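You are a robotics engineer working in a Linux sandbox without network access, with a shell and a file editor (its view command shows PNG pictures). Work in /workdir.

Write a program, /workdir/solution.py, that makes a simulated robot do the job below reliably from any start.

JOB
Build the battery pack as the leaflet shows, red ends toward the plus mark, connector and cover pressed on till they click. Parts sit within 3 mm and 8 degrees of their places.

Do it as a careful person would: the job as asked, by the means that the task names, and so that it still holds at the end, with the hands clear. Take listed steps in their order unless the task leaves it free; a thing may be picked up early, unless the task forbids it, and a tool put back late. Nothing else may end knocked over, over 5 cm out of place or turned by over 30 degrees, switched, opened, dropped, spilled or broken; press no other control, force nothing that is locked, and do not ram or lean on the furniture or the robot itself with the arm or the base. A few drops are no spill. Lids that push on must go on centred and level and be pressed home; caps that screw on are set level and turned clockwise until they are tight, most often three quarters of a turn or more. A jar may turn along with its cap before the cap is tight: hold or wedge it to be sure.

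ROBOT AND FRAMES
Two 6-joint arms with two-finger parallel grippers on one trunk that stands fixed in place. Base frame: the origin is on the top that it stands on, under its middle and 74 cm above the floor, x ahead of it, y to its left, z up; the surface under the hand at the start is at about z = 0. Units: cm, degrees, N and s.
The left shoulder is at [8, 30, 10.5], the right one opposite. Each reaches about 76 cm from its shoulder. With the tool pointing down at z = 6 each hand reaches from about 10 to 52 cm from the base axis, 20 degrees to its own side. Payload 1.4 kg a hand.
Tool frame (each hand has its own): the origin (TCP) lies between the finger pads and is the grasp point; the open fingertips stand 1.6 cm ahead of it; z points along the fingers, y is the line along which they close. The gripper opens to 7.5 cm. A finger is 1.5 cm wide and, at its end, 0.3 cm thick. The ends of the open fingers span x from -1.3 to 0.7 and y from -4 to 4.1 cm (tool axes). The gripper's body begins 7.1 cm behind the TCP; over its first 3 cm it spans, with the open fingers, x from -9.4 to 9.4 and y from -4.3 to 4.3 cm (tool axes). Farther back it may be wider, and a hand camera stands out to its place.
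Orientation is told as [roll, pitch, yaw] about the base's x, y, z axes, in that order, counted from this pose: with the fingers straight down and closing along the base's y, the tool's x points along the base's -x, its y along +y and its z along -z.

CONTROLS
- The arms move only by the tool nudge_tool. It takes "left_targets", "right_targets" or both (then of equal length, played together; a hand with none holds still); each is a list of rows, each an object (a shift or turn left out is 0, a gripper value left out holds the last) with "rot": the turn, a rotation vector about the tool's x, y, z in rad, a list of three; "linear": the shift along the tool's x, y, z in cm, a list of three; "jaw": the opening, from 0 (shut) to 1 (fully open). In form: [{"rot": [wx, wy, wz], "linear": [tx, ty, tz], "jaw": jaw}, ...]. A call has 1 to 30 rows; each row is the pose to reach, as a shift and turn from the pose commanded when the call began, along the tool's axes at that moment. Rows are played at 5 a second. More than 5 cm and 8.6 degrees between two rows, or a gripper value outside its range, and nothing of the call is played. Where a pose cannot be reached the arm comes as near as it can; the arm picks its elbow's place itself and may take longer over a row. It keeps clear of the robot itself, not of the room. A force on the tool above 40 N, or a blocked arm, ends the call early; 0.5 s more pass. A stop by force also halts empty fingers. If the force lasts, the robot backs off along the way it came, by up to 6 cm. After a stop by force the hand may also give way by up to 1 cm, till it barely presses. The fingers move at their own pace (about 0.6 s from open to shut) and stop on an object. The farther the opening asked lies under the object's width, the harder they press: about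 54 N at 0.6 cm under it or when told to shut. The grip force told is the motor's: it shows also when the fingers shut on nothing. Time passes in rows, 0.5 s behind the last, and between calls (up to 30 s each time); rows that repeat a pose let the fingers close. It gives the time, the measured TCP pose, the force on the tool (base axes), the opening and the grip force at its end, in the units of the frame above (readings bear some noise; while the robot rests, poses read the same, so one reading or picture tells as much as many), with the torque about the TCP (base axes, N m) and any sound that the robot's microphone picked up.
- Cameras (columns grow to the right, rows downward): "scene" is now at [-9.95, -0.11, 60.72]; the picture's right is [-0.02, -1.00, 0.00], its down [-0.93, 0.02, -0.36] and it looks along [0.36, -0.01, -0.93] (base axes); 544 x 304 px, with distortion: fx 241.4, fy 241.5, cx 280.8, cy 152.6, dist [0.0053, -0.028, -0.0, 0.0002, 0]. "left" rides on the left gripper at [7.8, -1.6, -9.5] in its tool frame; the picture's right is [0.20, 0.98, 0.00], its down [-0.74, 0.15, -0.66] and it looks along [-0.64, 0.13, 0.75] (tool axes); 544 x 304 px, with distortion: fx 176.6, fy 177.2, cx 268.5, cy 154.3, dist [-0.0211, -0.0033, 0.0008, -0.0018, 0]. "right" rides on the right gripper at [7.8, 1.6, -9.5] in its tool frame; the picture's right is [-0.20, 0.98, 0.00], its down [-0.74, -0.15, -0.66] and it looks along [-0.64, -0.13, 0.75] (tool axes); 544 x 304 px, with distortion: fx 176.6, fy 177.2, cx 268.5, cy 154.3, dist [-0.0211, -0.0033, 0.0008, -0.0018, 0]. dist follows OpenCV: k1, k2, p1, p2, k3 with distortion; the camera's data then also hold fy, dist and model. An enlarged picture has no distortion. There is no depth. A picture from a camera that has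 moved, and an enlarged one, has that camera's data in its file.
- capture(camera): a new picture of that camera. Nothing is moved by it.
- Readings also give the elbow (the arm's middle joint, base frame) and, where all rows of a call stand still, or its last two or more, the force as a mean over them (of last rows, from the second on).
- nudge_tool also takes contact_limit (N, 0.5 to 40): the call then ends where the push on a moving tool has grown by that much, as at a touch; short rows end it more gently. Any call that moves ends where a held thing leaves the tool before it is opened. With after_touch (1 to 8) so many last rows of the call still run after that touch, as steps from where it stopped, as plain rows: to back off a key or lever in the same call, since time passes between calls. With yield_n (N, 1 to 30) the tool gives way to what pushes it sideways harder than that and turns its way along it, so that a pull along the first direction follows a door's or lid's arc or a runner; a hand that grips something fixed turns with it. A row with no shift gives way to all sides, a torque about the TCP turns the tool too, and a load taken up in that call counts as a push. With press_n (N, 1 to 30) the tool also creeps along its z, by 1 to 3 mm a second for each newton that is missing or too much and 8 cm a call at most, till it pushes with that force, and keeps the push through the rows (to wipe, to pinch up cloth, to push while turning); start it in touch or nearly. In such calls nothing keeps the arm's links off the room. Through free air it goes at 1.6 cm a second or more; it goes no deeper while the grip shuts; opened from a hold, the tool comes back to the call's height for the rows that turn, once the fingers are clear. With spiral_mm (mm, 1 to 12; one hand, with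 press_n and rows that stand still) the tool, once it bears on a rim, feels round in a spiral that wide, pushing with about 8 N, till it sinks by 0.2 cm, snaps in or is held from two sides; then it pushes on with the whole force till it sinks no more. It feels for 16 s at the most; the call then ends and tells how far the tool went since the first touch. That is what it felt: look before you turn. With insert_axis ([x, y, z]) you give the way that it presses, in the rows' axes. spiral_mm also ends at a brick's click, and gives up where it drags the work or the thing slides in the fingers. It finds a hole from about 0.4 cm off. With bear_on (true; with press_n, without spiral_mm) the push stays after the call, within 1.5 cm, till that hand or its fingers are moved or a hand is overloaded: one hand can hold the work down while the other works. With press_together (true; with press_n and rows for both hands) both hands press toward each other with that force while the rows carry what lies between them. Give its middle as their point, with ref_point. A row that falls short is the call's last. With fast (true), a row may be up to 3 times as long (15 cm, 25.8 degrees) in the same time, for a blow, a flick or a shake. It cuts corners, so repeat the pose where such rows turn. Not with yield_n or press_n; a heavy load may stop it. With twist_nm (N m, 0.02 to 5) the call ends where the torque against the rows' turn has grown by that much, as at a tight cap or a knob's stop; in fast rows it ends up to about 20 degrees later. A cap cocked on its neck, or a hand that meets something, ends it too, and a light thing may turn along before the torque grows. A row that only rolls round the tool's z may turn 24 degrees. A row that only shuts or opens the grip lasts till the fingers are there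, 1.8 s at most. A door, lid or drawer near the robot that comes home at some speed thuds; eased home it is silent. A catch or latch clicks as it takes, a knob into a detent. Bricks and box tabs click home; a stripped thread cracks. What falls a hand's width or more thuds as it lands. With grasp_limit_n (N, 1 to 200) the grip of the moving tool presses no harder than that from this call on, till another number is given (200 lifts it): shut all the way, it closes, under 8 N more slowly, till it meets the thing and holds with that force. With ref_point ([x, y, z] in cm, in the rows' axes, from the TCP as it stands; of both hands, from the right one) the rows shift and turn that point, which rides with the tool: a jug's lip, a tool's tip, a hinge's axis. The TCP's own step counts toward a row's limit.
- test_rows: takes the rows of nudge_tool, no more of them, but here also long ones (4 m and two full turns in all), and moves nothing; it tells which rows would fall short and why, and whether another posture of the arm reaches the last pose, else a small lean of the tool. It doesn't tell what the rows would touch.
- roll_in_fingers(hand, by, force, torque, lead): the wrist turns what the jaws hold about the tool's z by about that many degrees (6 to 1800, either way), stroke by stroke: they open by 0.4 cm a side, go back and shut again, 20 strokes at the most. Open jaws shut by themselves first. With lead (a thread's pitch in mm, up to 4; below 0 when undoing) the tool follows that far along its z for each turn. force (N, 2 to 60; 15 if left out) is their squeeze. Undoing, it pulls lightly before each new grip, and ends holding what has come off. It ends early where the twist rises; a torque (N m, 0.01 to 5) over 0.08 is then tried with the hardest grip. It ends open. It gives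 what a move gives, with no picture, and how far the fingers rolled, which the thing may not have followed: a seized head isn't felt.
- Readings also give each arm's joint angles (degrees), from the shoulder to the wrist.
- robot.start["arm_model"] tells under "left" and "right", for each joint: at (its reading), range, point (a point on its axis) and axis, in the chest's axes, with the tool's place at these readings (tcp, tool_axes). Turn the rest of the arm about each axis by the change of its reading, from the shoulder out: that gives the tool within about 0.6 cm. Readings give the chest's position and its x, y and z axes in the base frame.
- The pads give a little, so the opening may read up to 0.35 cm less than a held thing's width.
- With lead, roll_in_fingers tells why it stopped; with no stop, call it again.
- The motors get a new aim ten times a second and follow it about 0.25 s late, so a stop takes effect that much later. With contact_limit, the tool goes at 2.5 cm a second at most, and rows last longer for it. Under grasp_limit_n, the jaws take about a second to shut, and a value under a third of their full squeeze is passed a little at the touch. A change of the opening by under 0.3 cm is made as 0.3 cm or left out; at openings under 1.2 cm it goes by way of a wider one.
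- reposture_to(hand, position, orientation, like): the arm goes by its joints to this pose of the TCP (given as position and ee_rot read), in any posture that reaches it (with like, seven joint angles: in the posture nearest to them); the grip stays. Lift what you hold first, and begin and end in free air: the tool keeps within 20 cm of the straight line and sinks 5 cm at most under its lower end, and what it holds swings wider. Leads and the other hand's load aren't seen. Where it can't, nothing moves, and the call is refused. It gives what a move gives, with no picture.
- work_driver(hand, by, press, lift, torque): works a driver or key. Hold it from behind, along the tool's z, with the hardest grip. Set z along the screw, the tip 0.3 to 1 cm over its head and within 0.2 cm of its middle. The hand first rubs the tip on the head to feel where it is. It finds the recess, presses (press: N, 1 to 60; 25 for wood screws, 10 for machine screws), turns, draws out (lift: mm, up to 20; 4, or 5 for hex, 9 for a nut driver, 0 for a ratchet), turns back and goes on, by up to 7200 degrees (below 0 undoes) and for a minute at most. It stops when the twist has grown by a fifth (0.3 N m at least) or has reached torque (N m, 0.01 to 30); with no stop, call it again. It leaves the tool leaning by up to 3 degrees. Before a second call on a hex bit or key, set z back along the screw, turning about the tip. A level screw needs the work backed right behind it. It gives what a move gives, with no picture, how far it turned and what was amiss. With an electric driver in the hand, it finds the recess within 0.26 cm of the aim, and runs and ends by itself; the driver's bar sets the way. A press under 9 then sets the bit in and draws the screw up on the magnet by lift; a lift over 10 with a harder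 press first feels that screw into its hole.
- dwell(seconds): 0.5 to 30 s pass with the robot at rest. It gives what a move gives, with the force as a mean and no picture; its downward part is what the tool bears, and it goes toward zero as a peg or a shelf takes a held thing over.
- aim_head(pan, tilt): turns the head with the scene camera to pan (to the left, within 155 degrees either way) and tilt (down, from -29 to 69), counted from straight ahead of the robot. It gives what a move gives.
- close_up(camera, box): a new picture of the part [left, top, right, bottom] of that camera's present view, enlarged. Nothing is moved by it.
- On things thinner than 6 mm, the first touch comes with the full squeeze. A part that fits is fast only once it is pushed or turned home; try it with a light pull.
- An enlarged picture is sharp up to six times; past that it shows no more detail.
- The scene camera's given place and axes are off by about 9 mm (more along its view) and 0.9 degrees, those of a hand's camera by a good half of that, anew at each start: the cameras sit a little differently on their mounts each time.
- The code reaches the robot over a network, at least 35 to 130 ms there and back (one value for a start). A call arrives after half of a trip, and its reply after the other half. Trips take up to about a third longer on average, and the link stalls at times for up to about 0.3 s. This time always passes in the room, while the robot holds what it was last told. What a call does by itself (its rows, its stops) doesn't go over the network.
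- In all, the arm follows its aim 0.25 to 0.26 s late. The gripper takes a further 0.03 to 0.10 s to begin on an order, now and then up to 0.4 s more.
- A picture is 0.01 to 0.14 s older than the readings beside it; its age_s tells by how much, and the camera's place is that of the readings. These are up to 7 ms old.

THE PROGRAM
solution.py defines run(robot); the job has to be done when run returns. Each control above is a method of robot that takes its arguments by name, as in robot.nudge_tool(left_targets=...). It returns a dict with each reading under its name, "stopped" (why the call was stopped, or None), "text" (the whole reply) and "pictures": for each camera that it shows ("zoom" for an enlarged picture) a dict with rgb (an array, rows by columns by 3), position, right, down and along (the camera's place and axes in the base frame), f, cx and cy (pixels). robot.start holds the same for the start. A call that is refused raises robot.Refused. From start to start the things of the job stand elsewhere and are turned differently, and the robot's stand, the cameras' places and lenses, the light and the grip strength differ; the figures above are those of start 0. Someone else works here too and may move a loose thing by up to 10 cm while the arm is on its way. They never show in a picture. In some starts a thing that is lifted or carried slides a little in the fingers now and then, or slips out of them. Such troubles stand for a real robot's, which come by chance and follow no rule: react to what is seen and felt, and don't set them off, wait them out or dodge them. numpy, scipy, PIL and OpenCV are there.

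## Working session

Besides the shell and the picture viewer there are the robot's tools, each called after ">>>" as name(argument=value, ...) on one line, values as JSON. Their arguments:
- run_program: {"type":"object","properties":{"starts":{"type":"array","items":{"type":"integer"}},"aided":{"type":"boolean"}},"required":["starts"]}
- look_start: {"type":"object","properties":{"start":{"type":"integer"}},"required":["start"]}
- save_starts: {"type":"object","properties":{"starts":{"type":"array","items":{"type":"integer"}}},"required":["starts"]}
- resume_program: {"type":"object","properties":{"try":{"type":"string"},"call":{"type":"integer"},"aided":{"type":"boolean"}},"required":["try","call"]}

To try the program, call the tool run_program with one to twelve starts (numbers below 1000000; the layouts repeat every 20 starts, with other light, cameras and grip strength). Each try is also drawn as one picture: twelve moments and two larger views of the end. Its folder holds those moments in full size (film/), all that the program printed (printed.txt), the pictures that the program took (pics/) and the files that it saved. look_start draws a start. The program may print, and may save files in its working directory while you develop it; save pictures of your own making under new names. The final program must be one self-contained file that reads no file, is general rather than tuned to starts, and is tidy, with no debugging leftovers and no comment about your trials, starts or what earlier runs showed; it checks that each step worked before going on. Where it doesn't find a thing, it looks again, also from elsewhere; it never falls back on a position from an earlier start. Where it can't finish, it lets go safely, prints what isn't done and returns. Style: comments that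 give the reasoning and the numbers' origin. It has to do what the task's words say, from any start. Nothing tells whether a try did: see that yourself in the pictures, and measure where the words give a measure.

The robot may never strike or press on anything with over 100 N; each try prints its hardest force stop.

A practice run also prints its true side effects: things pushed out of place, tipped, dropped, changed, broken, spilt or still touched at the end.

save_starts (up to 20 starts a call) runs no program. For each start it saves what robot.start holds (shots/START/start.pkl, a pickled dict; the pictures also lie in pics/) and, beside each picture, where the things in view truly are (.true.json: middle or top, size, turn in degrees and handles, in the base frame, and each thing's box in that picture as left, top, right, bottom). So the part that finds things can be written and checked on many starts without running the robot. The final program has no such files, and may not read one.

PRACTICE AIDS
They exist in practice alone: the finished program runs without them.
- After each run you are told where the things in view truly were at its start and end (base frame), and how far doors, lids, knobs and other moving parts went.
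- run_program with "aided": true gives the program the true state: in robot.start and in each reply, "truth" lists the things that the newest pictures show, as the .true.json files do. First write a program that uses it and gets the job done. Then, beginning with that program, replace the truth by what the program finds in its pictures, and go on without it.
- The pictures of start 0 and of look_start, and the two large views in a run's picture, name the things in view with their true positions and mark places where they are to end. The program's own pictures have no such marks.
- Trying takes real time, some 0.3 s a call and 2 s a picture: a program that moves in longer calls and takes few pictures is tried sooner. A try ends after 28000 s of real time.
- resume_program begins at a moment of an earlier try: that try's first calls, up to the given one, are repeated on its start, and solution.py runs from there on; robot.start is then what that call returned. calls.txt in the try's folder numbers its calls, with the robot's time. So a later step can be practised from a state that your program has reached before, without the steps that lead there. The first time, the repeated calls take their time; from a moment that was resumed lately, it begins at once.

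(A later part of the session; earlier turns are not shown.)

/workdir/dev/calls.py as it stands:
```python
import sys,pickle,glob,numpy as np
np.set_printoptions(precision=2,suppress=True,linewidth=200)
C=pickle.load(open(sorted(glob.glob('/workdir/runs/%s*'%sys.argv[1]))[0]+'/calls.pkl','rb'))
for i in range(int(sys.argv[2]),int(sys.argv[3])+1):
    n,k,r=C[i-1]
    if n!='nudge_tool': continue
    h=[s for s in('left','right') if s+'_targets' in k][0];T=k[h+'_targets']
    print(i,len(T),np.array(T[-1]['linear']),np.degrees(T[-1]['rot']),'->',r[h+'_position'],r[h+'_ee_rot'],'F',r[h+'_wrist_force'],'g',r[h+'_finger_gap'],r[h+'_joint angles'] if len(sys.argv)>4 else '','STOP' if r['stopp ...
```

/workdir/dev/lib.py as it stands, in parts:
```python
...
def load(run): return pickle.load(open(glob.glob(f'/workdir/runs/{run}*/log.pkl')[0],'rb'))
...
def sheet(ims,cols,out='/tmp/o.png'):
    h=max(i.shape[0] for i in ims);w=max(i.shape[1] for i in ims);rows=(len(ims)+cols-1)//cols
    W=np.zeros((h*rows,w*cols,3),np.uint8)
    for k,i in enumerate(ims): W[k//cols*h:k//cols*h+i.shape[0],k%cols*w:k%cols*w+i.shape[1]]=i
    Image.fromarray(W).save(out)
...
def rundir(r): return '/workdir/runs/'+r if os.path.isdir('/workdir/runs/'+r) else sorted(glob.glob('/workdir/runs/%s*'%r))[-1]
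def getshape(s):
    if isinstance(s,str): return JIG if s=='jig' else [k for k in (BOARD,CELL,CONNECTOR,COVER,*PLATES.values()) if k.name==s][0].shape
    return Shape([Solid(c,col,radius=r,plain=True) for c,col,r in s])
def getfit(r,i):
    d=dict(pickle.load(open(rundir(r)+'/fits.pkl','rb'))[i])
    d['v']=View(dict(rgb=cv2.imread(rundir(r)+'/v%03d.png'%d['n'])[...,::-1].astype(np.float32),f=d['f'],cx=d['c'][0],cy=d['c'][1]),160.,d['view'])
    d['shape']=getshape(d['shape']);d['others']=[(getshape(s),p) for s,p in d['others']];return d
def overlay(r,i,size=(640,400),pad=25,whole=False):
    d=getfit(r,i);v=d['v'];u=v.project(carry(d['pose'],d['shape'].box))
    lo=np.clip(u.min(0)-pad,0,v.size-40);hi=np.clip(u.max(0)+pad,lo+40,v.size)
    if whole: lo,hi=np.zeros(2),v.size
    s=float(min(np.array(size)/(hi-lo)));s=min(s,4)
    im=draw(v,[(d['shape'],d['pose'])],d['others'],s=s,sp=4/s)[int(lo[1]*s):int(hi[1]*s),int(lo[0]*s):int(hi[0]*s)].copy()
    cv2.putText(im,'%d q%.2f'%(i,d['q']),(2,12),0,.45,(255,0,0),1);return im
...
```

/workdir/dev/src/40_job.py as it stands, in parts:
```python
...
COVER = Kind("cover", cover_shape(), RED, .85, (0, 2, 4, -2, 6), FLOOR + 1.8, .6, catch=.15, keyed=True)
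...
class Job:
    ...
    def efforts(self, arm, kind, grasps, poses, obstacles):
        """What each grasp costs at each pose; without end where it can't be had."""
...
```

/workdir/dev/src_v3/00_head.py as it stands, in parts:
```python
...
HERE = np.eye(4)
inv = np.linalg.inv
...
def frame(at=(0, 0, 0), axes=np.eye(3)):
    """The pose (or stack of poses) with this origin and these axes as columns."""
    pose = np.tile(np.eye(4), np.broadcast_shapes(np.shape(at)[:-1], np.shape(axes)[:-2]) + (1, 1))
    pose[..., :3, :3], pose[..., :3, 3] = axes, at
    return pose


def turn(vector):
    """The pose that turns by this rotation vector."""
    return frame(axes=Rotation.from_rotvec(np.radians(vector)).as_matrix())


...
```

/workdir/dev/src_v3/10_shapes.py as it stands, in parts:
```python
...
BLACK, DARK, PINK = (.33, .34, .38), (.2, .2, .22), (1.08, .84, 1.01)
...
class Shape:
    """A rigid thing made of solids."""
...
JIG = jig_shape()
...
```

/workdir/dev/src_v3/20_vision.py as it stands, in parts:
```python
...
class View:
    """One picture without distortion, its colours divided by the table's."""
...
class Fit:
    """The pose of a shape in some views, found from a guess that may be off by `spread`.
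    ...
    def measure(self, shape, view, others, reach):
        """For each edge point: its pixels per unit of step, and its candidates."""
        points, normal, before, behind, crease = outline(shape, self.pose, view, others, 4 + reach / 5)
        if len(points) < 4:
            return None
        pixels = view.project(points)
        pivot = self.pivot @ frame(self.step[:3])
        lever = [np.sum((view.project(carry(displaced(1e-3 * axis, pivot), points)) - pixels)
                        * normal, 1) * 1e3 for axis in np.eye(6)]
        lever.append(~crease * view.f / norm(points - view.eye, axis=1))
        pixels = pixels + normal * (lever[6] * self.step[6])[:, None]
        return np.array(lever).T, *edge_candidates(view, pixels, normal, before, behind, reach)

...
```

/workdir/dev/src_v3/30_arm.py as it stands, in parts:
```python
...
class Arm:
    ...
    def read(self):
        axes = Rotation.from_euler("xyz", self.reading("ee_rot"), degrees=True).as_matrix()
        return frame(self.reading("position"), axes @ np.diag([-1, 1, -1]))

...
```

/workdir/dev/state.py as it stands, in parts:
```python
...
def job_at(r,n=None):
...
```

```bash
cd /workdir; python3 dev/hist.py 041_start66 cover 514 572 | awk '{k=$4 $5 $6 $7 $11; if(k!=p) print; p=k}' | sed 's/turn None//' | cut -c1-170 | head -24; echo; python3 dev/hist.py 041_start72 board 64 170 | grep "close\|repos" | sed 's/turn None//' | cut -c1-170 | head -30
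```

```text
514 nudge true [  9.45  14.50   0.60]  tilt 0
516 nudge true [  9.55  14.50   0.60]  tilt 0
518 nudge true [ 10.05  14.50   0.60]  tilt 0 | est [  9.54  14.71   5.07] pitch -0.5 roll -0.2 err(part axes) [ 0.32  0.49 -4.47]
545 nudge true [ 10.15  14.50   5.00]  tilt 0 | est [ 10.06  14.71   4.87] pitch -0.7 roll -0.4 err(part axes) [ 0.22  0.06  0.14]
546 nudge true [ 0.05  0.10  5.10]  tilt 0 | est [ 0.11  0.06  4.97] pitch -0.3 roll -0.3 err(part axes) [-0.04 -0.06  0.13]
548 nudge true [-0.05  0.00  4.40]  tilt 1 | est [-0.05 -0.04  3.94] pitch -0.2 roll -0.2 err(part axes) [-0.05  0.00  0.46]
550 nudge true [-0.05  0.10  4.20]  tilt 1 | est [-0.09  0.02  3.72] pitch -0.5 roll -1.2 err(part axes) [-0.08  0.03  0.48]
551 nudge true [-0.05  0.10  4.50]  tilt 2 | est [-0.00 -0.01  3.96] pitch 0.2 roll -0.4 err(part axes) [-0.11 -0.05  0.54]
552 nudge true [ 0.05  0.20  4.50]  tilt 2 | est [ 0.01  0.02  3.98] pitch 0.0 roll -0.0 err(part axes) [-0.18  0.04  0.52]
553 nudge true [ 0.05  0.10  3.50]  tilt 2 | est [ 0.08  0.03  3.03] pitch 0.3 roll 0.3 err(part axes) [-0.07 -0.03  0.47]
554 nudge true [ 0.25  0.00  3.30]  tilt 3 | est [ 0.17 -0.13  2.85] pitch 0.7 roll 0.7 err(part axes) [-0.13  0.09  0.45]
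555 repos true [ 0.15  0.00  3.30]  tilt 3 | est [ 0.16 -0.17  2.85] pitch 0.9 roll 0.7 err(part axes) [-0.16 -0.00  0.46]
556 nudge true [ 0.25  0.00  3.20]  tilt 3 | est [ 0.15 -0.17  2.85] pitch 0.9 roll 0.7 err(part axes) [-0.16  0.11  0.36]
565 repos true [ 0.25  0.00  3.20]  tilt 2
566 nudge true [ 0.25  0.00  3.20]  tilt 3
570 nudge true [ 0.05  0.00  3.20]  tilt 2
571 nudge true [-0.05  0.10  5.20]  tilt 3 | est [-0.11  0.07  4.84] pitch -0.4 roll -0.6 err(part axes) [-0.03  0.05  0.36]
572 nudge true [-25.85  -9.50   5.10]  tilt 1 | est [-25.98  -9.78   5.09] pitch -0.5 roll 0.1 err(part axes) [-0.28  0.13  0.01]

64 repos true [  0.15 -23.60   0.90]  tilt 0
68 close true [  0.25 -23.70   0.90]  tilt 0 | est [  0.11 -23.71   0.63] pitch -0.5 roll 0.0 err(part axes) [ 0.12 -0.05  0.27]
71 close true [ 2.45 -0.30  5.70]  tilt 0 | est [ 2.38 -0.09  5.64] pitch 0.2 roll -0.0 err(part axes) [-0.21 -0.07  0.06]
74 close true [ 2.35 -0.30  3.40]  tilt 1 | est [ 2.39 -0.14  3.36] pitch -0.0 roll -0.1 err(part axes) [-0.16  0.04  0.04]
82 repos true [ 2.25 -0.10  2.90]  tilt 0 | est [ 2.45 -0.18  2.86] pitch 0.5 roll -0.8 err(part axes) [ 0.08  0.20  0.04]
84 close true [ 2.25 -0.20  3.20]  tilt 0 | est [ 2.26 -0.20  3.20] pitch 0.1 roll -0.5 err(part axes) [ 0.00  0.01  0.00]
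87 close true [ 2.05 -0.60  3.30]  tilt 1 | est [ 2.26 -0.09  3.29] pitch -0.3 roll 0.1 err(part axes) [-0.51  0.21  0.00]
96 repos true [ 2.45 -1.20  3.00]  tilt 1 | est [ 2.46 -0.19  2.97] pitch 0.1 roll -1.5 err(part axes) [-1.01  0.01  0.03]
98 close true [ 2.45 -1.20  3.40]  tilt 1 | est [ 2.38 -0.19  3.33] pitch -0.0 roll -1.4 err(part axes) [-1.01 -0.07  0.07]
108 repos true [ 2.25 -1.00  3.00]  tilt 1 | est [ 2.42 -0.27  3.03] pitch 0.1 roll -1.2 err(part axes) [-0.73  0.17 -0.03]
110 close true [ 2.25 -1.00  3.30]  tilt 1 | est [ 2.46 -0.35  3.36] pitch -0.0 roll -1.1 err(part axes) [-0.65  0.21 -0.06]
118 repos true [ 2.35 -1.20  3.00]  tilt 1 | est [ 2.37 -0.22  2.97] pitch 0.3 roll -0.9 err(part axes) [-0.98  0.03  0.04]
120 close true [ 2.45 -1.10  3.60]  tilt 1 | est [ 2.34 -0.04  3.55] pitch 0.3 roll -1.0 err(part axes) [-1.06 -0.11  0.06]
127 repos true [ 2.05 -1.20  3.00]  tilt 0 | est [ 2.31 -0.20  3.03] pitch 0.5 roll -0.7 err(part axes) [-1.00  0.25 -0.02]
129 close true [ 2.05 -1.20  3.30]  tilt 0 | est [ 2.11 -0.11  3.25] pitch 0.3 roll -0.5 err(part axes) [-1.09  0.06  0.06]
134 repos true [ 2.35 -0.90  3.00]  tilt 1 | est [ 2.50 -0.21  2.98] pitch 0.0 roll -0.7 err(part axes) [-0.69  0.16  0.02]
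136 close true [ 2.35 -0.90  3.40]  tilt 1 | est [ 2.53 -0.26  3.38] pitch -0.1 roll -0.6 err(part axes) [-0.64  0.19  0.02]
146 repos true [ 2.45 -1.10  3.00]  tilt 1 | est [ 2.50 -0.36  2.98] pitch 0.2 roll -1.0 err(part axes) [-0.74  0.05  0.02]
148 close true [ 2.35 -1.20  3.20]  tilt 1 | est [ 2.36 -0.53  3.19] pitch -0.1 roll -0.7 err(part axes) [-0.67  0.01  0.01]
151 close true [ 2.45 -0.80  3.40]  tilt 1 | est [ 2.37  0.09  3.34] pitch -0.3 roll 0.2 err(part axes) [-0.89 -0.08  0.06]
155 repos true [ 2.35 -0.50  3.00]  tilt 1 | est [ 2.43  0.24  2.99] pitch 0.0 roll -1.5 err(part axes) [-0.74  0.08  0.01]
157 close true [ 2.35 -0.50  3.30]  tilt 1 | est [ 2.36  0.18  3.33] pitch -0.2 roll -1.3 err(part axes) [-0.68  0.02 -0.04]
161 close true [ 2.05 -1.10  3.30]  tilt 1 | est [ 2.21 -0.26  3.30] pitch -0.3 roll 0.1 err(part axes) [-0.84  0.16 -0.00]
164 close true [ 2.15 -1.90  3.40]  tilt 1 | est [ 2.19 -0.25  3.31] pitch -0.0 roll -0.1 err(part axes) [-1.65  0.03  0.09]
170 repos true [ 2.35 -2.50  3.10]  tilt 1 | est [ 2.32 -0.29  3.05] pitch 1.1 roll -1.1 err(part axes) [-2.21 -0.02  0.09]
```

```bash
cd /workdir; cat > /tmp/a.py <<'E'
exec(open('/workdir/dev/lib.py').read())
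r='041_start72'
F=pickle.load(open(rundir(r)+'/fits.pkl','rb'))
I=[i for i,d in enumerate(F) if d['by']=='sight_load' and d['n'] in (68,71,74,84,87,161)]
print(I)
sheet([overlay(r,i,size=(420,560)) for i in I],3)
E
OMP_NUM_THREADS=1 python3 /tmp/a.py; for r in runs/041_start{66,63,60,72,47,49,50,51}; do awk '/place .* cover/{c=1} /left \[/{c=0} c' $r/notes.txt | grep "fitted jig" | awk 'NR%2==1' | cut -c1-100; echo; done
```

```text
[96, 99, 102, 105, 108, 135]
[521]    fit294 fitted jig q1.00 n54 [-0.07  0.    0.01 -0.03  0.09 -0.15  0.  ]
[547]    fit304 fitted jig q0.78 n174 [ 0.21  0.14  0.31 -1.34  0.92  0.25 -0.01]
[549]    fit307 fitted jig q0.97 n181 [-0.09  0.07 -0.02 -0.44 -1.52  0.07 -0.01]
[610]    fit317 fitted jig q0.95 n44 [ 0.06  0.02  0.01  0.04 -0.07 -0.14  0.  ]
[613]    fit320 fitted jig q1.00 n44 [-0.05  0.    0.01 -0.    0.06 -0.02  0.  ]

[442]    fit341 fitted jig q0.95 n43 [-0.03 -0.02  0.05 -0.12  0.07 -0.05 -0.  ]
[446]    fit344 fitted jig q1.00 n43 [-0.02  0.    0.01  0.01  0.02  0.01 -0.  ]

[448]    fit324 fitted jig q1.00 n46 [-0.04  0.    0.01 -0.04  0.05 -0.22 -0.  ]
[451]    fit327 fitted jig q1.00 n46 [-0.03  0.    0.01 -0.    0.03 -0.   -0.  ]

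[611]    fit374 fitted jig q1.00 n45 [-0.04  0.    0.01 -0.04  0.05 -0.15 -0.  ]
[613]    fit377 fitted jig q0.98 n45 [-0.04  0.    0.01 -0.01  0.04 -0.04 -0.  ]

[429]    fit269 fitted jig q1.00 n40 [-0.    0.01 -0.02  0.07 -0.01  0.04 -0.  ]
[433]    fit272 fitted jig q1.00 n39 [-0.11  0.    0.03 -0.03  0.12 -0.12 -0.  ]

[463]    fit273 fitted jig q1.00 n43 [-0.02  0.    0.   -0.03  0.02 -0.11 -0.  ]
[467]    fit276 fitted jig q0.98 n44 [-0.05 -0.    0.01  0.    0.05  0.01 -0.  ]

[418]    fit259 fitted jig q1.00 n43 [-0.05 -0.04  0.08 -0.2   0.12 -0.03 -0.  ]
[421]    fit262 fitted jig q1.00 n42 [-0.01  0.    0.   -0.02  0.01 -0.07 -0.  ]

[447]    fit267 fitted jig q1.00 n44 [-0.02  0.    0.01 -0.02  0.03 -0.08 -0.  ]
[451]    fit270 fitted jig q1.00 n43 [-0.04  0.    0.01 -0.01  0.05 -0.05 -0.  ]
```

View /tmp/o.png

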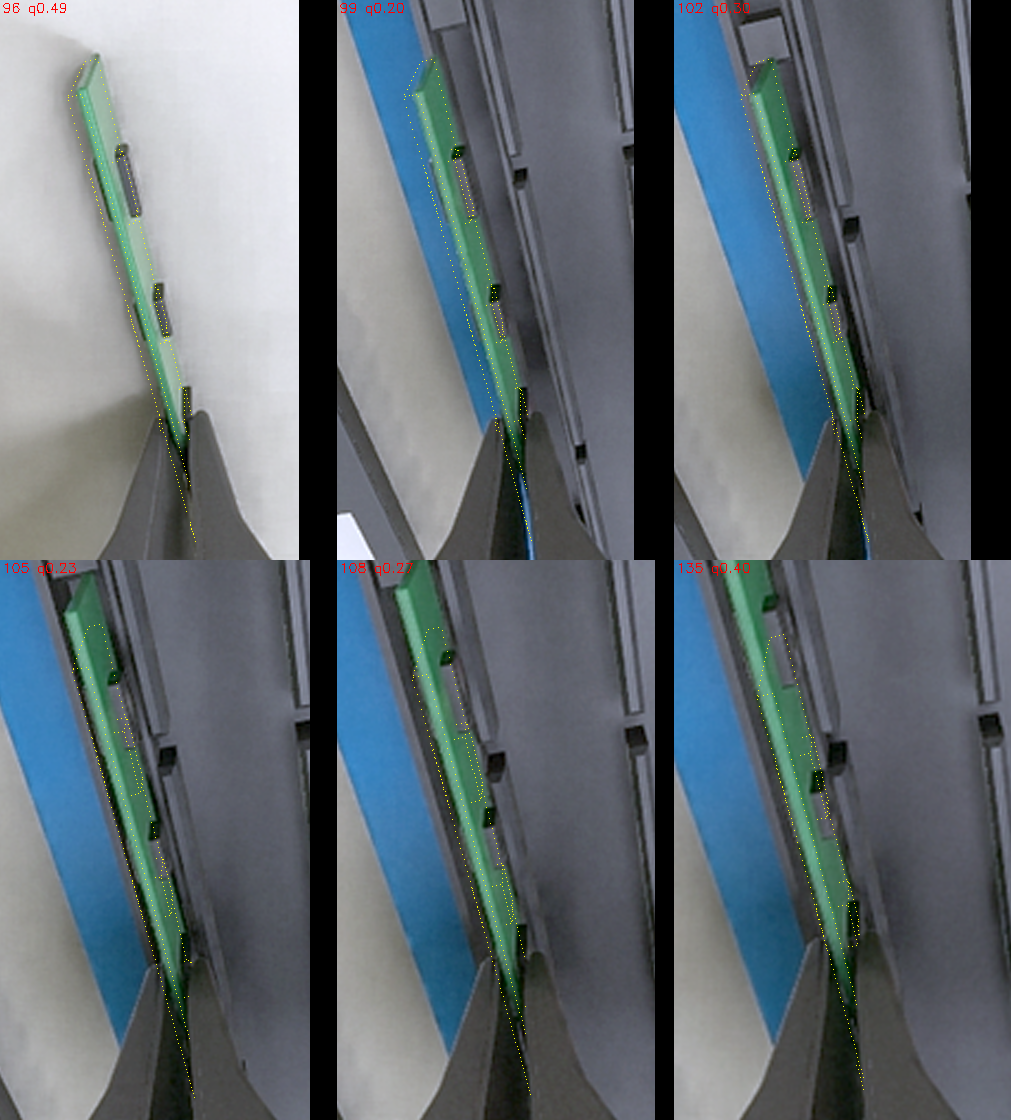

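```bash
cd /workdir; cat > /tmp/a.py <<'E'
exec(open('/workdir/dev/lib.py').read())
import re
for f in sorted(glob.glob('/workdir/runs/0[34][81]_start*/notes.txt')):
    out={'left':[],'right':[]};cur=None
    for l in open(f):
        m=re.search(r'pick (\w+) (\w+)',l)
        if m: cur=m.groups()
        m=re.search(r'load q([\d.]+) \[(.*?)\]',l)
        if m and cur:
            v=list(map(float,m[2].split()));out[cur[0]].append('%s%+d'%({'board':'B','cell':'c','connector':'k','cover':'C'}.get(cur[1],'p'),round(v[1]*100)));cur=None
    print(f.split('/')[-2][4:],'L',*out['left'],'| R',*out['right'])
sheet([overlay('041_start66',304,whole=True),overlay('041_start66',307,whole=True),overlay('041_start66',309 ,whole=True),overlay('041_start66',310,whole=True)],2)
E
OMP_NUM_THREADS=1 python3 /tmp/a.py
```

```text
start13 L | R
start40 L B+7 p+2 p-4 c-2 c-3 C+0 | R p+7 p+4 c+1 c+2 c+1 c+1 c+0 k+1
start41 L c-1 c-1 c-7 c-14 k-3 C+1 | R B+1 p+1 p+7 p+2 p+5 c+2 c+0 k+3
start42 L p-7 p-2 c+0 c+0 c-5 c-2 c-1 C+0 | R B+3 p+7 p+3 c+3 k+2 k+3
start43 L p+0 p-4 c-1 c-6 c-8 c-1 C+4 | R B+2 p+10 p+3 c+1 c+4 k+5
start45 L p-6 p-3 c+0 c-3 c-9 c-1 C-1 | R B+3 p+10 p+3 c+1 c+3 k+3
start46 L | R
start48 L | R B+1 p+6 p+7 p+7 p+8 c+2 c+3 c+2 c+2 c+3 c+0 k+8 C+0 C+0
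start52 L c-3 c-3 k-1 C-1 | R B-7 p+5 p+8 p+3 p+2 c+7 c+8 c+2 c+5 c-18
start55 L p-6 p-5 c-2 c-1 c-4 C+0 | R B+2 p+8 p+4 c+2 c+5 c+2 k+4
start56 L p-5 c+4 c-1 c+0 C+3 | R B-1 p+6 p+7 p+5 c+2 c+1 c+2 k+1
start57 L p-8 c-1 c-4 c-5 c-2 C+0 | R B-1 p+6 p+5 p+2 c+2 c+1 k+0
start59 L B+1 c+0 C+2 C+2 | R p+5 p+5 p+9 p+3 c+2 c+3 c+2 c+3 c-2 k+6
start44 L p-3 p-4 c-3 c+1 c-7 | R B+2 p+7 p+5 c+1 c+0 c+0 k+3
start46 L | R B+3
start47 L c+3 C+6 | R B+1 p+5 p+7 p+6 p+7 c+0 c+2 c+1 c+2 c+1 k+2
start49 L p-6 p-3 c-2 c+2 c-3 c-8 C+1 | R B+3 p+9 p+4 c+1 c+0 k+3
start50 L p-2 c+3 c+0 C+4 | R B+1 p+6 p+8 p+6 c+2 c+1 c+8 c+2 k+4
start51 L p-2 p-1 c-2 c+4 c+4 C+5 | R B+3 p+7 p+5 c+1 c+0 c+1 k+4
start53 L p-3 p-2 c+3 c+1 c-2 c+3 c-6 C+3 | R B+0 p+6 p+1 c+4 k+3
start54 L c+1 C+2 | R B+1 p+5 p+7 p+7 p+3 c+5 c+2 c+1 c+1 c-2 k+3
start60 L B+5 c+1 c+2 C+3 | R p+4 p+3 p+8 p+4 c-2 c+1 c+3 c+0 k+0
start63 L p-6 c-9 c-3 c-8 c-2 C+0 | R B+2 p+4 p+2 p+2 c+0 c+2 k+2
start66 L p+10 p-1 c-3 c+1 c+0 c-1 C+0 C+2 | R B+1 p+11 p+5 c+1 c+1 k+4 C+1
start72 L c-8 c+0 c-3 k-4 C-1 | R B-10 B+0 p+5 p+9 p+9 p+5 c+1 c+3 c+2
```

View /tmp/o.png

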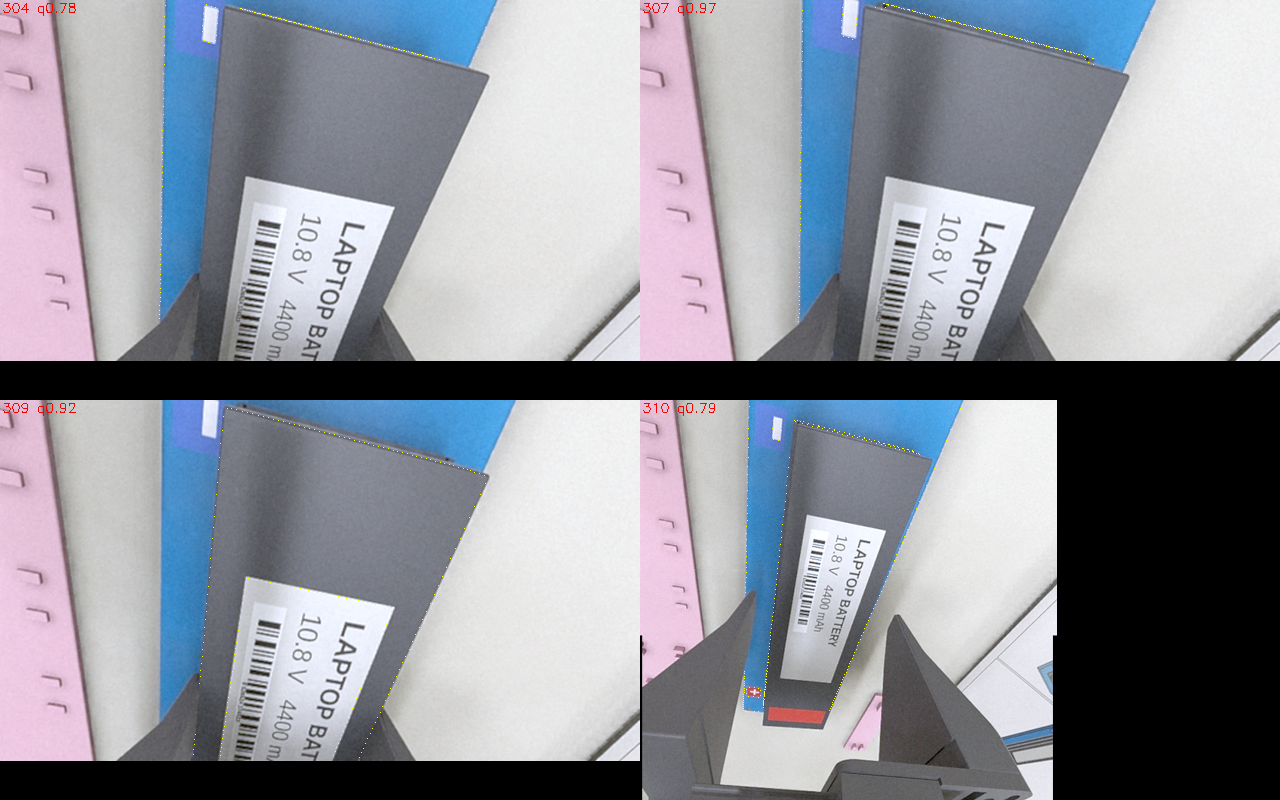

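```bash
cd /workdir; cat > /tmp/a.py <<'E'
exec(open('/workdir/dev/lib.py').read())
PL=Shape([s for s in JIG.solids if tuple(s.colour)!=BLACK])
CS=Shape([s for s in JIG.solids if tuple(s.colour)==BLACK])
for r,i in (('041_start66',304),('041_start66',307),('041_start66',310),('038_start59',259),('038_start59',273),('041_start47',275)):
    d=getfit(r,i);out=[]
    for sh,oth,dd in ((JIG,[],1),(PL,[(CS,HERE)],1),(PL,[(CS,HERE)],.4)):
        f=Fit(sh,HERE,[d['v']],d['others']+oth,np.array(d['spread'])*dd,d['a'][0],(16,6,3));out.append('q%.2f n%d %s'%(f.quality,f.count,f.step[:6].round(2)))
    print(r,i,*out,sep='\n  ')
for r in ['038_start52','041_start72','038_start40','041_start60','041_start49','038_start56']:
    F=pickle.load(open(rundir(r)+'/fits.pkl','rb'))
    I=[i for i,d in enumerate(F) if d['by']=='sight_load' and d['shape']=='board'][:3]
    print(r)
    for lat in (.04,.01):
        out=[];corr=HERE
        for k,i in enumerate(I):
            d=getfit(r,i);sp=list(d['spread'])
            if k==0: sp[1]=lat
            f=Fit(d['shape'],d['guess']@corr,[d['v']],d['others'],sp,d['a'][0]);corr=inv(d['pose'])@f.pose
            out.append('q%.2f %s'%(f.quality,f.step[[0,1,5,6]].round(2)))
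        print('  ',lat,*out)
E
OMP_NUM_THREADS=1 python3 /tmp/a.py
```

```text
041_start66
  304
  q0.79 n174 [ 0.2   0.15  0.32 -1.39  0.87  0.24]
  q0.89 n53 [ 0.17 -0.03  0.09  0.08  0.92 -0.05]
  q0.89 n53 [ 0.09 -0.03  0.08  0.06  0.29 -0.07]
041_start66
  307
  q0.97 n181 [-0.1   0.07 -0.02 -0.44 -1.53  0.07]
  q0.92 n49 [ 0.08  0.05 -0.09  0.42  0.22  0.08]
  q0.92 n49 [ 0.06  0.07 -0.05  0.15  0.02  0.12]
041_start66
  310
  q0.79 n368 [-0.01 -0.19 -0.26  2.19  0.81 -0.29]
  q0.67 n162 [-0.08 -0.13 -0.29  1.93  0.26 -0.29]
  q0.67 n162 [-0.1  -0.13 -0.29  1.88  0.06 -0.29]
038_start59
  259
  q0.96 n225 [-0.29 -0.08  0.08 -0.28 -1.64 -0.13]
  q0.95 n155 [-0.04  0.09  0.13 -0.06  0.17 -0.01]
  q0.95 n154 [-0.05  0.06  0.12 -0.04  0.1  -0.01]
038_start59
  273
  q0.96 n156 [0.16 0.22 0.04 0.03 1.39 0.08]
  q0.96 n156 [0.16 0.22 0.04 0.03 1.39 0.08]
  q0.94 n156 [0.06 0.09 0.01 0.06 0.64 0.09]
041_start47
  275
  q0.93 n140 [ 0.05  0.09  0.01 -0.08  0.03  0.02]
  q0.93 n140 [ 0.05  0.09  0.01 -0.08  0.03  0.02]
  q0.93 n141 [ 0.04  0.06  0.01 -0.06 -0.04  0.03]
038_start52
   0.04 q0.50 [-0.12 -0.07 -0.28  0.06] q0.23 [-0.04  0.01 -0.05 -0.09] q0.41 [ 0.03  0.02 -0.09 -0.02]
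   0.01 q0.52 [-0.12 -0.05  0.02  0.06] q0.30 [-0.04  0.01 -0.05 -0.09] q0.46 [ 0.02  0.02 -0.09 -0.03]
041_start72
   0.04 q0.53 [-0.13  0.01  0.13 -0.01] q0.50 [ 0.01  0.   -0.02 -0.01] q0.57 [-0.02 -0.   -0.01 -0.04]
   0.01 q0.53 [-0.06 -0.07  0.14  0.08] q0.19 [-0.01  0.01 -0.03 -0.09] q0.39 [-0.04  0.01 -0.04  0.01]
038_start40
   0.04 q0.57 [-0.39 -0.02  0.07  0.08] q0.43 [-0.   -0.01  0.03  0.1 ] q0.40 [ 0.16 -0.    0.04  0.25]
   0.01 q0.55 [-0.38 -0.02  0.07  0.09] q0.44 [-0.   -0.01  0.03  0.11] q0.40 [ 0.16 -0.    0.04  0.25]
041_start60
   0.04 q0.74 [ 0.13  0.05  0.61 -0.04] q0.63 [ 0.01 -0.    0.03 -0.03] q0.47 [-0.01 -0.    0.02 -0.03]
   0.01 q0.73 [ 0.13  0.04  0.48 -0.04] q0.67 [ 0.   -0.    0.03 -0.03] q0.44 [-0.01 -0.    0.02 -0.03]
041_start49
   0.04 q0.50 [ 0.03  0.03 -0.33 -0.04] q0.54 [ 0.02 -0.   -0.02 -0.01] q0.43 [-0.01 -0.01  0.02 -0.02]
   0.01 q0.50 [ 0.04  0.02 -0.4  -0.03] q0.53 [ 0.02  0.   -0.02 -0.01] q0.42 [-0.01 -0.    0.02 -0.02]
038_start56
   0.04 q0.72 [ 0.17 -0.01  0.27 -0.01] q0.68 [ 0.02  0.   -0.02 -0.01] q0.51 [-0.03  0.   -0.02 -0.02]
   0.01 q0.72 [ 0.17 -0.01  0.28 -0.01] q0.69 [ 0.02  0.   -0.02 -0.01] q0.50 [-0.03  0.   -0.02 -0.03]
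```

```bash
cd /workdir; cat > /tmp/a.py <<'E'
exec(open('/workdir/dev/lib.py').read())
for r in [os.path.basename(p) for p in sorted(glob.glob('/workdir/runs/038_start*')+glob.glob('/workdir/runs/041_start*'))]:
    F=pickle.load(open(rundir(r)+'/fits.pkl','rb'))
    I=[i for i,d in enumerate(F) if d['by']=='sight_load' and d['shape']=='board'][:3]
    if len(I)<3: continue
    line=r[9:]
    for lat in (.04,.002):
        out=[];corr=HERE
        for k,i in enumerate(I):
            d=getfit(r,i);sp=list(d['spread'])
            if k==0: sp[1]=lat
            f=Fit(d['shape'],d['guess']@corr,[d['v']],d['others'],sp,d['a'][0]);corr=inv(d['pose'])@f.pose
            out.append('%2d'%(f.quality*100)+(' (%+3d %+3d %+4d %+3d)'%tuple(f.step[[0,1,5,6]]*100) if k==0 else ' %+3d'%(f.step[0]*100)))
        line+=' | '+' '.join(out)
    print(line)
E
OMP_NUM_THREADS=1 python3 /tmp/a.py
```

```text
40 | 57 (-38  -1   +7  +8) 42  +0 39 +16 | 55 (-36  +0  +16  +8) 50  -1 41 +16
41 | 54 ( -1  +0   -8  -3) 53  +0 34  -1 | 54 ( -1  +0  -19  -3) 54  +1 35  -1
42 | 59 (-23  +2  +16  -2) 51  +2 36  +0 | 54 (-22  +0  -19  -1) 48  +2 37  +0
43 | 76 (-11  +1  -23  -2) 50  +2 30  -2 | 75 (-11  +0  -57  -2) 41  +2 27  -2
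45 | 70 ( +8  +2  -10  -4) 51  +0 36  -1 | 64 ( +7  +0  -39  -3) 51  +0 36  -1
48 | 63 ( -5  +1  -19  -1) 62  +1 49  +0 | 63 ( -5  +0  -30  -1) 63  +1 49  +0
52 | 50 (-12  -6  -27  +5) 23  -4 41  +2 | 50 (-14  +0  -15  -1) 45  +1 49  +0
55 | 67 (-14  +2  +25  -2) 56  +2 31  +0 | 65 (-14  +0  -15  -2) 53  +2 30  +0
56 | 71 (+16  -1  +26  -1) 68  +2 51  -2 | 69 (+16  +0  +39  -1) 69  +1 50  -3
57 | 55 (+14  -1  -41  -2) 66  +0 46  -2 | 55 (+14  +0  -27  -3) 68  +0 47  -1
59 | 85 ( +5  +1  +17  -2) 54  +0 35  +0 | 88 ( +5  +0   -2  -2) 55  +0 37  +0
44 | 57 ( -1  +1  +11  -1) 54  +1 45  +0 | 55 ( -1  +0  -10  -1) 54  +1 44  +0
46 | 64 (+11  +3  -22  -2) 50  +2 35  -1 | 67 (+11  +0  -84  -2) 47  +2 39  -1
47 | 56 (+16  +1  +10  -2) 57  +0 45  +0 | 53 (+16  +0   -6  -2) 50  +0 44  +0
49 | 50 ( +3  +3  -32  -3) 54  +2 42  -1 | 48 ( +3  +0  -56  -2) 50  +2 40  +0
50 | 58 ( -3  +1  -22  -2) 59  +1 53  +0 | 59 ( -3  +0  -37  -2) 58  +1 51  +0
51 | 50 ( +7  +3   -4  -2) 55  +1 43  +0 | 52 ( +8  +0  -35  -1) 50  +1 44  +0
53 | 62 ( +3  +0  -21  -4) 44  +0 49  +0 | 61 ( +3  +0  -21  -4) 44  +0 49  +0
54 | 62 ( -6  +1  -29  -2) 63  +2 54  -1 | 63 ( -6  +0  -41  -2) 68  +2 51  -1
60 | 73 (+12  +4  +60  -3) 62  +0 46  -1 | 71 (+13  +0   +9  -3) 64  +0 42  +0
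63 | 86 (-11  +1   -2  -3) 64  +2 37  -1 | 83 (-11  +0  -27  -3) 64  +1 35  -1
66 | 69 ( +1  +1   -7  -1) 53  +2 43  +0 | 70 ( +1  +0  -37  -1) 51  +2 36  -1
72 | 53 (-12  +1  +13  -1) 50  +1 56  -1 | 53 ( -1  +0 +115  +9) 27  -3 38  -7
```

```bash
cd /workdir; cat > /tmp/a.py <<'E'
exec(open('/workdir/dev/lib.py').read())
import collections
S=collections.defaultdict(list)
for r in ['041_start%d'%s for s in (49,50,51,53,54,60,66)]:
    F=pickle.load(open(rundir(r)+'/fits.pkl','rb'))
    seen=set()
    for i,d in enumerate(F):
        if d['q']<.35 or d['by'] in('fitted','find_jig','meet_jig'): continue
        key=(d['by'] if d['n']>20 else 'survey',d['shape'] if isinstance(d['shape'],str) else 'fingers')
        if (key,d['n']) in seen: continue
        seen.add((key,d['n']))
        d=dict(d);d['v']=View(dict(rgb=cv2.imread(rundir(r)+'/v%03d.png'%d['n'])[...,::-1].astype(np.float32),f=d['f'],cx=d['c'][0],cy=d['c'][1]),160.,d['view'])
        f=Fit(getshape(d['shape']),d['guess'],[d['v']],[(getshape(s),p) for s,p in d['others']],d['spread'],*d['a'],**d['k'])
        S[key].append(f.step[6])
for k in sorted(S): print(k,len(S[k]),np.percentile(S[k],[0,10,50,90,100]).round(3))
E
OMP_NUM_THREADS=1 python3 /tmp/a.py
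```

```text
('calibrate', 'fingers') 14 [-0.014 -0.009  0.     0.007  0.032]
('fit_loose', 'blue plate') 8 [-0.008 -0.007  0.003  0.026  0.063]
('fit_loose', 'board') 9 [-0.08  -0.044 -0.031 -0.009 -0.002]
('fit_loose', 'cell') 45 [-0.059 -0.048 -0.023  0.095  0.129]
('fit_loose', 'connector') 9 [-0.004 -0.003 -0.001  0.021  0.021]
('fit_loose', 'cover') 13 [0.002 0.003 0.006 0.022 0.029]
('fit_loose', 'red plate') 8 [-0.009 -0.009 -0.004  0.009  0.02 ]
('fit_loose', 'white plate') 15 [-0.007 -0.002  0.013  0.061  0.068]
('looks_seated', 'blue plate') 7 [-0.008 -0.008  0.001  0.009  0.011]
('looks_seated', 'board') 5 [-0.015 -0.015 -0.003  0.021  0.022]
('looks_seated', 'cell') 41 [-0.02  -0.01   0.019  0.06   0.071]
('looks_seated', 'connector') 7 [0.008 0.009 0.014 0.014 0.015]
('looks_seated', 'cover') 8 [-0.044 -0.022  0.006  0.017  0.018]
('looks_seated', 'red plate') 7 [-0.001 -0.001  0.002  0.004  0.004]
('looks_seated', 'white plate') 14 [0.001 0.003 0.008 0.012 0.013]
('sight_load', 'blue plate') 21 [0.001 0.006 0.03  0.047 0.066]
('sight_load', 'board') 22 [-0.045 -0.039 -0.022 -0.004 -0.001]
('sight_load', 'cell') 111 [-0.041 -0.025  0.006  0.029  0.065]
('sight_load', 'connector') 26 [0.005 0.007 0.011 0.013 0.016]
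('sight_load', 'cover') 25 [-0.007 -0.003  0.012  0.034  0.042]
('sight_load', 'red plate') 17 [-0.01   0.011  0.029  0.037  0.074]
('sight_load', 'white plate') 49 [0.005 0.011 0.025 0.073 0.089]
('survey', 'blue plate') 7 [-0.007 -0.004  0.009  0.013  0.014]
('survey', 'board') 6 [-0.031 -0.03  -0.024 -0.014 -0.011]
('survey', 'cell') 7 [-0.019 -0.01   0.025  0.122  0.128]
('survey', 'connector') 7 [-0.004  0.002  0.017  0.026  0.032]
('survey', 'cover') 7 [-0.015 -0.004  0.01   0.021  0.023]
('survey', 'fingers') 14 [-0.043 -0.034 -0.002  0.014  0.038]
('survey', 'red plate') 7 [0.011 0.011 0.013 0.022 0.023]
('survey', 'white plate') 7 [-0.152 -0.054  0.028  0.091  0.134]
```

```bash
cd /workdir; cat > /tmp/a.py <<'E'
exec(open('/workdir/dev/lib.py').read())
n=0
for r in ['041_start%d'%s for s in (72,49,50,51,53,54,60,66)]+['038_start52','038_start41','038_start40']:
    F=pickle.load(open(rundir(r)+'/fits.pkl','rb'));prev=0
    for i,d in enumerate(F):
        if d['by']!='sight_load': continue
        if d['spread'][1]>.01: prev=0;continue
        prev+=1
        if prev>2: continue
        n+=1
        d=dict(d);v=View(dict(rgb=cv2.imread(rundir(r)+'/v%03d.png'%d['n'])[...,::-1].astype(np.float32),f=d['f'],cx=d['c'][0],cy=d['c'][1]),160.,d['view'])
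        f=Fit(getshape(d['shape']),d['guess'],[v],[(getshape(s),p) for s,p in d['others']],(.2,.06,.003,.03,.03,.4),*d['a'])
        if f.quality>d['q']+.1: print(r,i,d['shape'],prev,'q%.2f -> %.2f'%(d['q'],f.quality),f.step[[0,1,5,6]].round(2))
print(n)
E
OMP_NUM_THREADS=1 python3 /tmp/a.py
```

```text
041_start72 99 board 1 q0.20 -> 0.52 [-0.05  0.12  0.28 -0.01]
041_start72 102 board 2 q0.30 -> 0.54 [-0.03  0.21 -0.06  0.08]
041_start72 321 cell 1 q0.32 -> 0.46 [-0.    0.08  0.46  0.  ]
041_start50 131 white plate 2 q0.85 -> 1.00 [-0.    0.06  1.09  0.  ]
041_start50 144 white plate 1 q0.72 -> 0.93 [-0.01 -0.06 -0.47  0.02]
041_start50 208 cell 1 q0.44 -> 0.57 [-0.    0.05  0.32  0.02]
041_start51 177 cell 1 q0.54 -> 0.67 [ 0.01 -0.02 -0.65  0.01]
041_start51 202 cell 1 q0.29 -> 0.40 [0.04 0.06 0.13 0.03]
041_start53 117 blue plate 1 q0.44 -> 0.57 [-0.01  0.02 -0.05  0.01]
041_start53 161 red plate 1 q0.33 -> 0.45 [ 0.02  0.05 -0.29  0.06]
041_start66 296 cover 1 q0.09 -> 0.39 [-0.01 -0.15 -0.12  0.12]
041_start66 319 cover 1 q0.71 -> 0.81 [-0.01  0.04 -0.09 -0.08]
041_start66 322 cover 2 q0.65 -> 0.81 [ 0.08  0.06 -0.17 -0.07]
038_start52 101 board 1 q0.24 -> 0.52 [-0.02  0.09  0.07 -0.02]
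038_start41 161 red plate 2 q0.37 -> 0.53 [-0.   -0.02 -0.35  0.02]
038_start40 110 blue plate 1 q0.38 -> 0.49 [-0.02  0.03  0.14  0.02]
293
```

```bash
cd /workdir; cat dev/slides.py; OMP_NUM_THREADS=1 python3 dev/slides.py 041 2>&1 | cut -c1-200 | tail -20; python3 dev/calls.py 041_start66 516 519 | cut -c1-330
```

```text
"jumps of the held part relative to the hand between consecutive calls (truth)"
import sys,pickle,glob,re,numpy as np
np.set_printoptions(precision=2,suppress=True,linewidth=200,floatmode='fixed',sign=' ')
CASE={0:(28.6,0),1:(38.6,0),2:(38.6,5),3:(38.6,0),4:(38.6,0),5:(38.6,5),6:(38.6,5),7:(38.6,-10),8:(38.6,-10),9:(38.6,0),10:(33.6,-5),11:(33.6,0),12:(33.6,0),13:(38.6,5),14:(33.6,-5),15:(38.6,0),16:(38.6,0),17:(38.6,0),18:(38.6,10),19:(33.6,-5)}
tot=0
for pre in sys.argv[1:]:
  for d in sorted(glob.glob('/workdir/runs/%s*'%pre)):
    try: C=pickle.load(open(d+'/calls.pkl','rb'))
    except Exception: continue
    c=CASE[int(d.split('start')[1])%20];J=np.array([c[0]-.35,c[1],0]);prev=None;out=[]
    for i,(n,k,r) in enumerate(C):
        if not r.get('est'): prev=None;continue
        name,H,G=r['est'][0];key=name.split()[0];P=H@G
        T=[t for t in r.get('truth',[]) if re.search('^battery|contact plate|protection',t['name']) and key in t['name'].split()[-1 if 'plate' not in name else 0]]
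        if not T or n=='reposture_to': continue
        t=min(T,key=lambda t:np.linalg.norm(t['centre']-J-P[:3,3]))
        p=np.array(t['centre'])-J;local=(p-H[:3,3])@P[:3,:3];tilt=(t['tilt']+45)%90-45
        if prev is None: tot+=1
        if prev is not None and n=='nudge_tool' and 'cell' not in name+'x'*0:
            dl=local-prev[0]
            if abs(dl[2])>.24 or abs(tilt-prev[1])>2.5 or np.linalg.norm(dl[:2])>.55: out.append('%d %s z%.1f>%.1f d%s tilt %d>%d'%(i+1,name[:5],prev[2],p[2],dl,prev[1],tilt))
        elif prev is not None and n=='nudge_tool':
            dl=local-prev[0]
            if abs(dl[2])>.24 or np.linalg.norm(dl[:2])>.55: out.append('%d %s z%.1f>%.1f d%s'%(i+1,name[:5],prev[2],p[2],dl))
        prev=local,tilt,p[2]
    if out: print(d.split('/')[-1],*out,sep='\n    ')
print(tot)
    397 cell z2.6>2.1 d[-0.13 -0.06 -0.53]
    422 cell z2.5>2.1 d[ 0.00  0.12 -0.44]
    518 cover z0.6>0.6 d[ 0.20  0.40 -4.51] tilt 0>0
    520 cover z0.6>0.6 d[-14.79   9.91   0.18] tilt 0>0
    548 cover z5.1>4.4 d[-0.01  0.06  0.33] tilt 0>1
    572 cover z5.2>5.1 d[-0.25  0.08 -0.35] tilt 3>1
    577 cover z0.8>0.6 d[ 0.01 -0.16 -0.33] tilt 1>0
041_start72
    70 board z5.9>5.7 d[-0.32 -0.21 -0.26] tilt 0>0
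    210 board z5.7>5.8 d[ 0.28  0.38  0.24] tilt 1>2
    241 board z5.7>5.5 d[ 0.43  0.42 -0.37] tilt 1>1
    356 red p z5.7>3.6 d[-0.08 -0.19 -0.26] tilt 2>2
    380 cell z5.2>5.3 d[-0.03  0.02  0.31]
    393 cell z2.5>2.1 d[ 0.06 -0.07 -0.44]
    424 cell z2.5>2.1 d[-0.04 -0.00 -0.42]
    456 cell z2.5>2.1 d[ 0.04 -0.14 -0.39]
    489 cell z2.5>2.1 d[-0.04  0.19 -0.43]
    515 cell z2.5>2.1 d[ 0.02  0.18 -0.45]
    541 cell z2.6>2.1 d[ 0.02 -0.25 -0.51]
147
516 2 [0. 0. 0.] [ 0. -0.  0.] -> [47.66, 19.6, 1.8] [-1.7, -1.1, -80.3] F [1.6, -0.8, 1.2] g 5.83  
518 5 [-0.07 -0.15 -4.92] [ 0. -0.  0.] -> [47.73, 19.7, 6.32] [-1.9, -1.0, -80.2] F [3.3, -0.5, 1.7] g 0.0  STOP
```

```bash
cd /workdir; cat dev/state.py | head -30; cat > /tmp/a.py <<'E'
exec(open('/workdir/dev/lib.py').read())
exec(open('/workdir/dev/state.py').read())
j=job_at('041_start44',486)
print([ (s.low.round(1),s.high.round(1)) for s,p in j.leaflets])
for y in (-10,-5,0,5,10,15,20,25):
    xs=np.arange(8,17,1.);P=frame(np.c_[xs,0*xs+y,0*xs+.6])@turn(-90*Z)
    c=np.array([(j.efforts(a,COVER,COVER.grasps,P,[(JIG,HERE)])+COVER.costs).min(1) for a in j.rig.arms]).min(0)
    print(y,c.round(1))
E
OMP_NUM_THREADS=1 python3 /tmp/a.py
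```

```text
"job_at(run, call): a Job restored offline"
exec(open('/workdir/dev/lib.py').read())
KINDS={k.name:k for k in (BOARD,CELL,CONNECTOR,COVER,*PLATES.values())};SEATS=[s for st in STEPS for s in st]
def job_at(r,n=None):
    S=pickle.load(open(rundir(r)+'/states.pkl','rb'));keys=sorted(k for k in S if k!='start');s=S[keys[0] if n is None else n]
    class R: start=S['start'];Refused=KeyError
    j=Job(R());j.rig.readings.update(s['readings']);j.rig.base=s['base']
    for a,d in zip(j.rig.arms,s['arms']): a.__dict__.update(d)
    j.loose,j.built=([Part(KINDS[n],p) for n,p in s[k]] for k in('loose','built'));j.open=[SEATS[i] for i in s['open']]
    j.pads=[(Shape([Solid(c,PINK)]),p) for c,p in s['pads']];j.leaflets=[(Shape([Solid(c,WHITE)]),p) for c,p in s['leaflets']]
    j.clearings=s.get('clearings');j.head_mount=s.get('head_mount')
    return j
[(array([ 16.1, -33.2,   0. ]), array([46.1, 25.7, 26. ])), (array([16.1, 47.7,  0. ]), array([ 46.1, 112.4,  26. ]))]
-10 [ 2.2  0.3  0.3  0.3  1.1 11.7  inf  inf  inf]
-5 [ 9.2  1.5  1.7  1.6  2.3 12.7  inf  inf  inf]
0 [ 9.2  1.8  2.1  2.6  4.  14.2  inf  inf  inf]
5 [ 8.3  0.8  1.3  1.3  2.7 13.5  inf  inf  inf]
10 [ 2.   0.3  0.3  0.7  1.8 11.2  inf  inf  inf]
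15 [ 0.5  0.   0.   0.   0.8 10.   inf  inf  inf]
20 [ 0.   0.   0.   0.   0.8 10.  19.   inf  inf]
25 [0.  0.  0.  0.  0.5 1.3 1.5 1.8 3.7]
```

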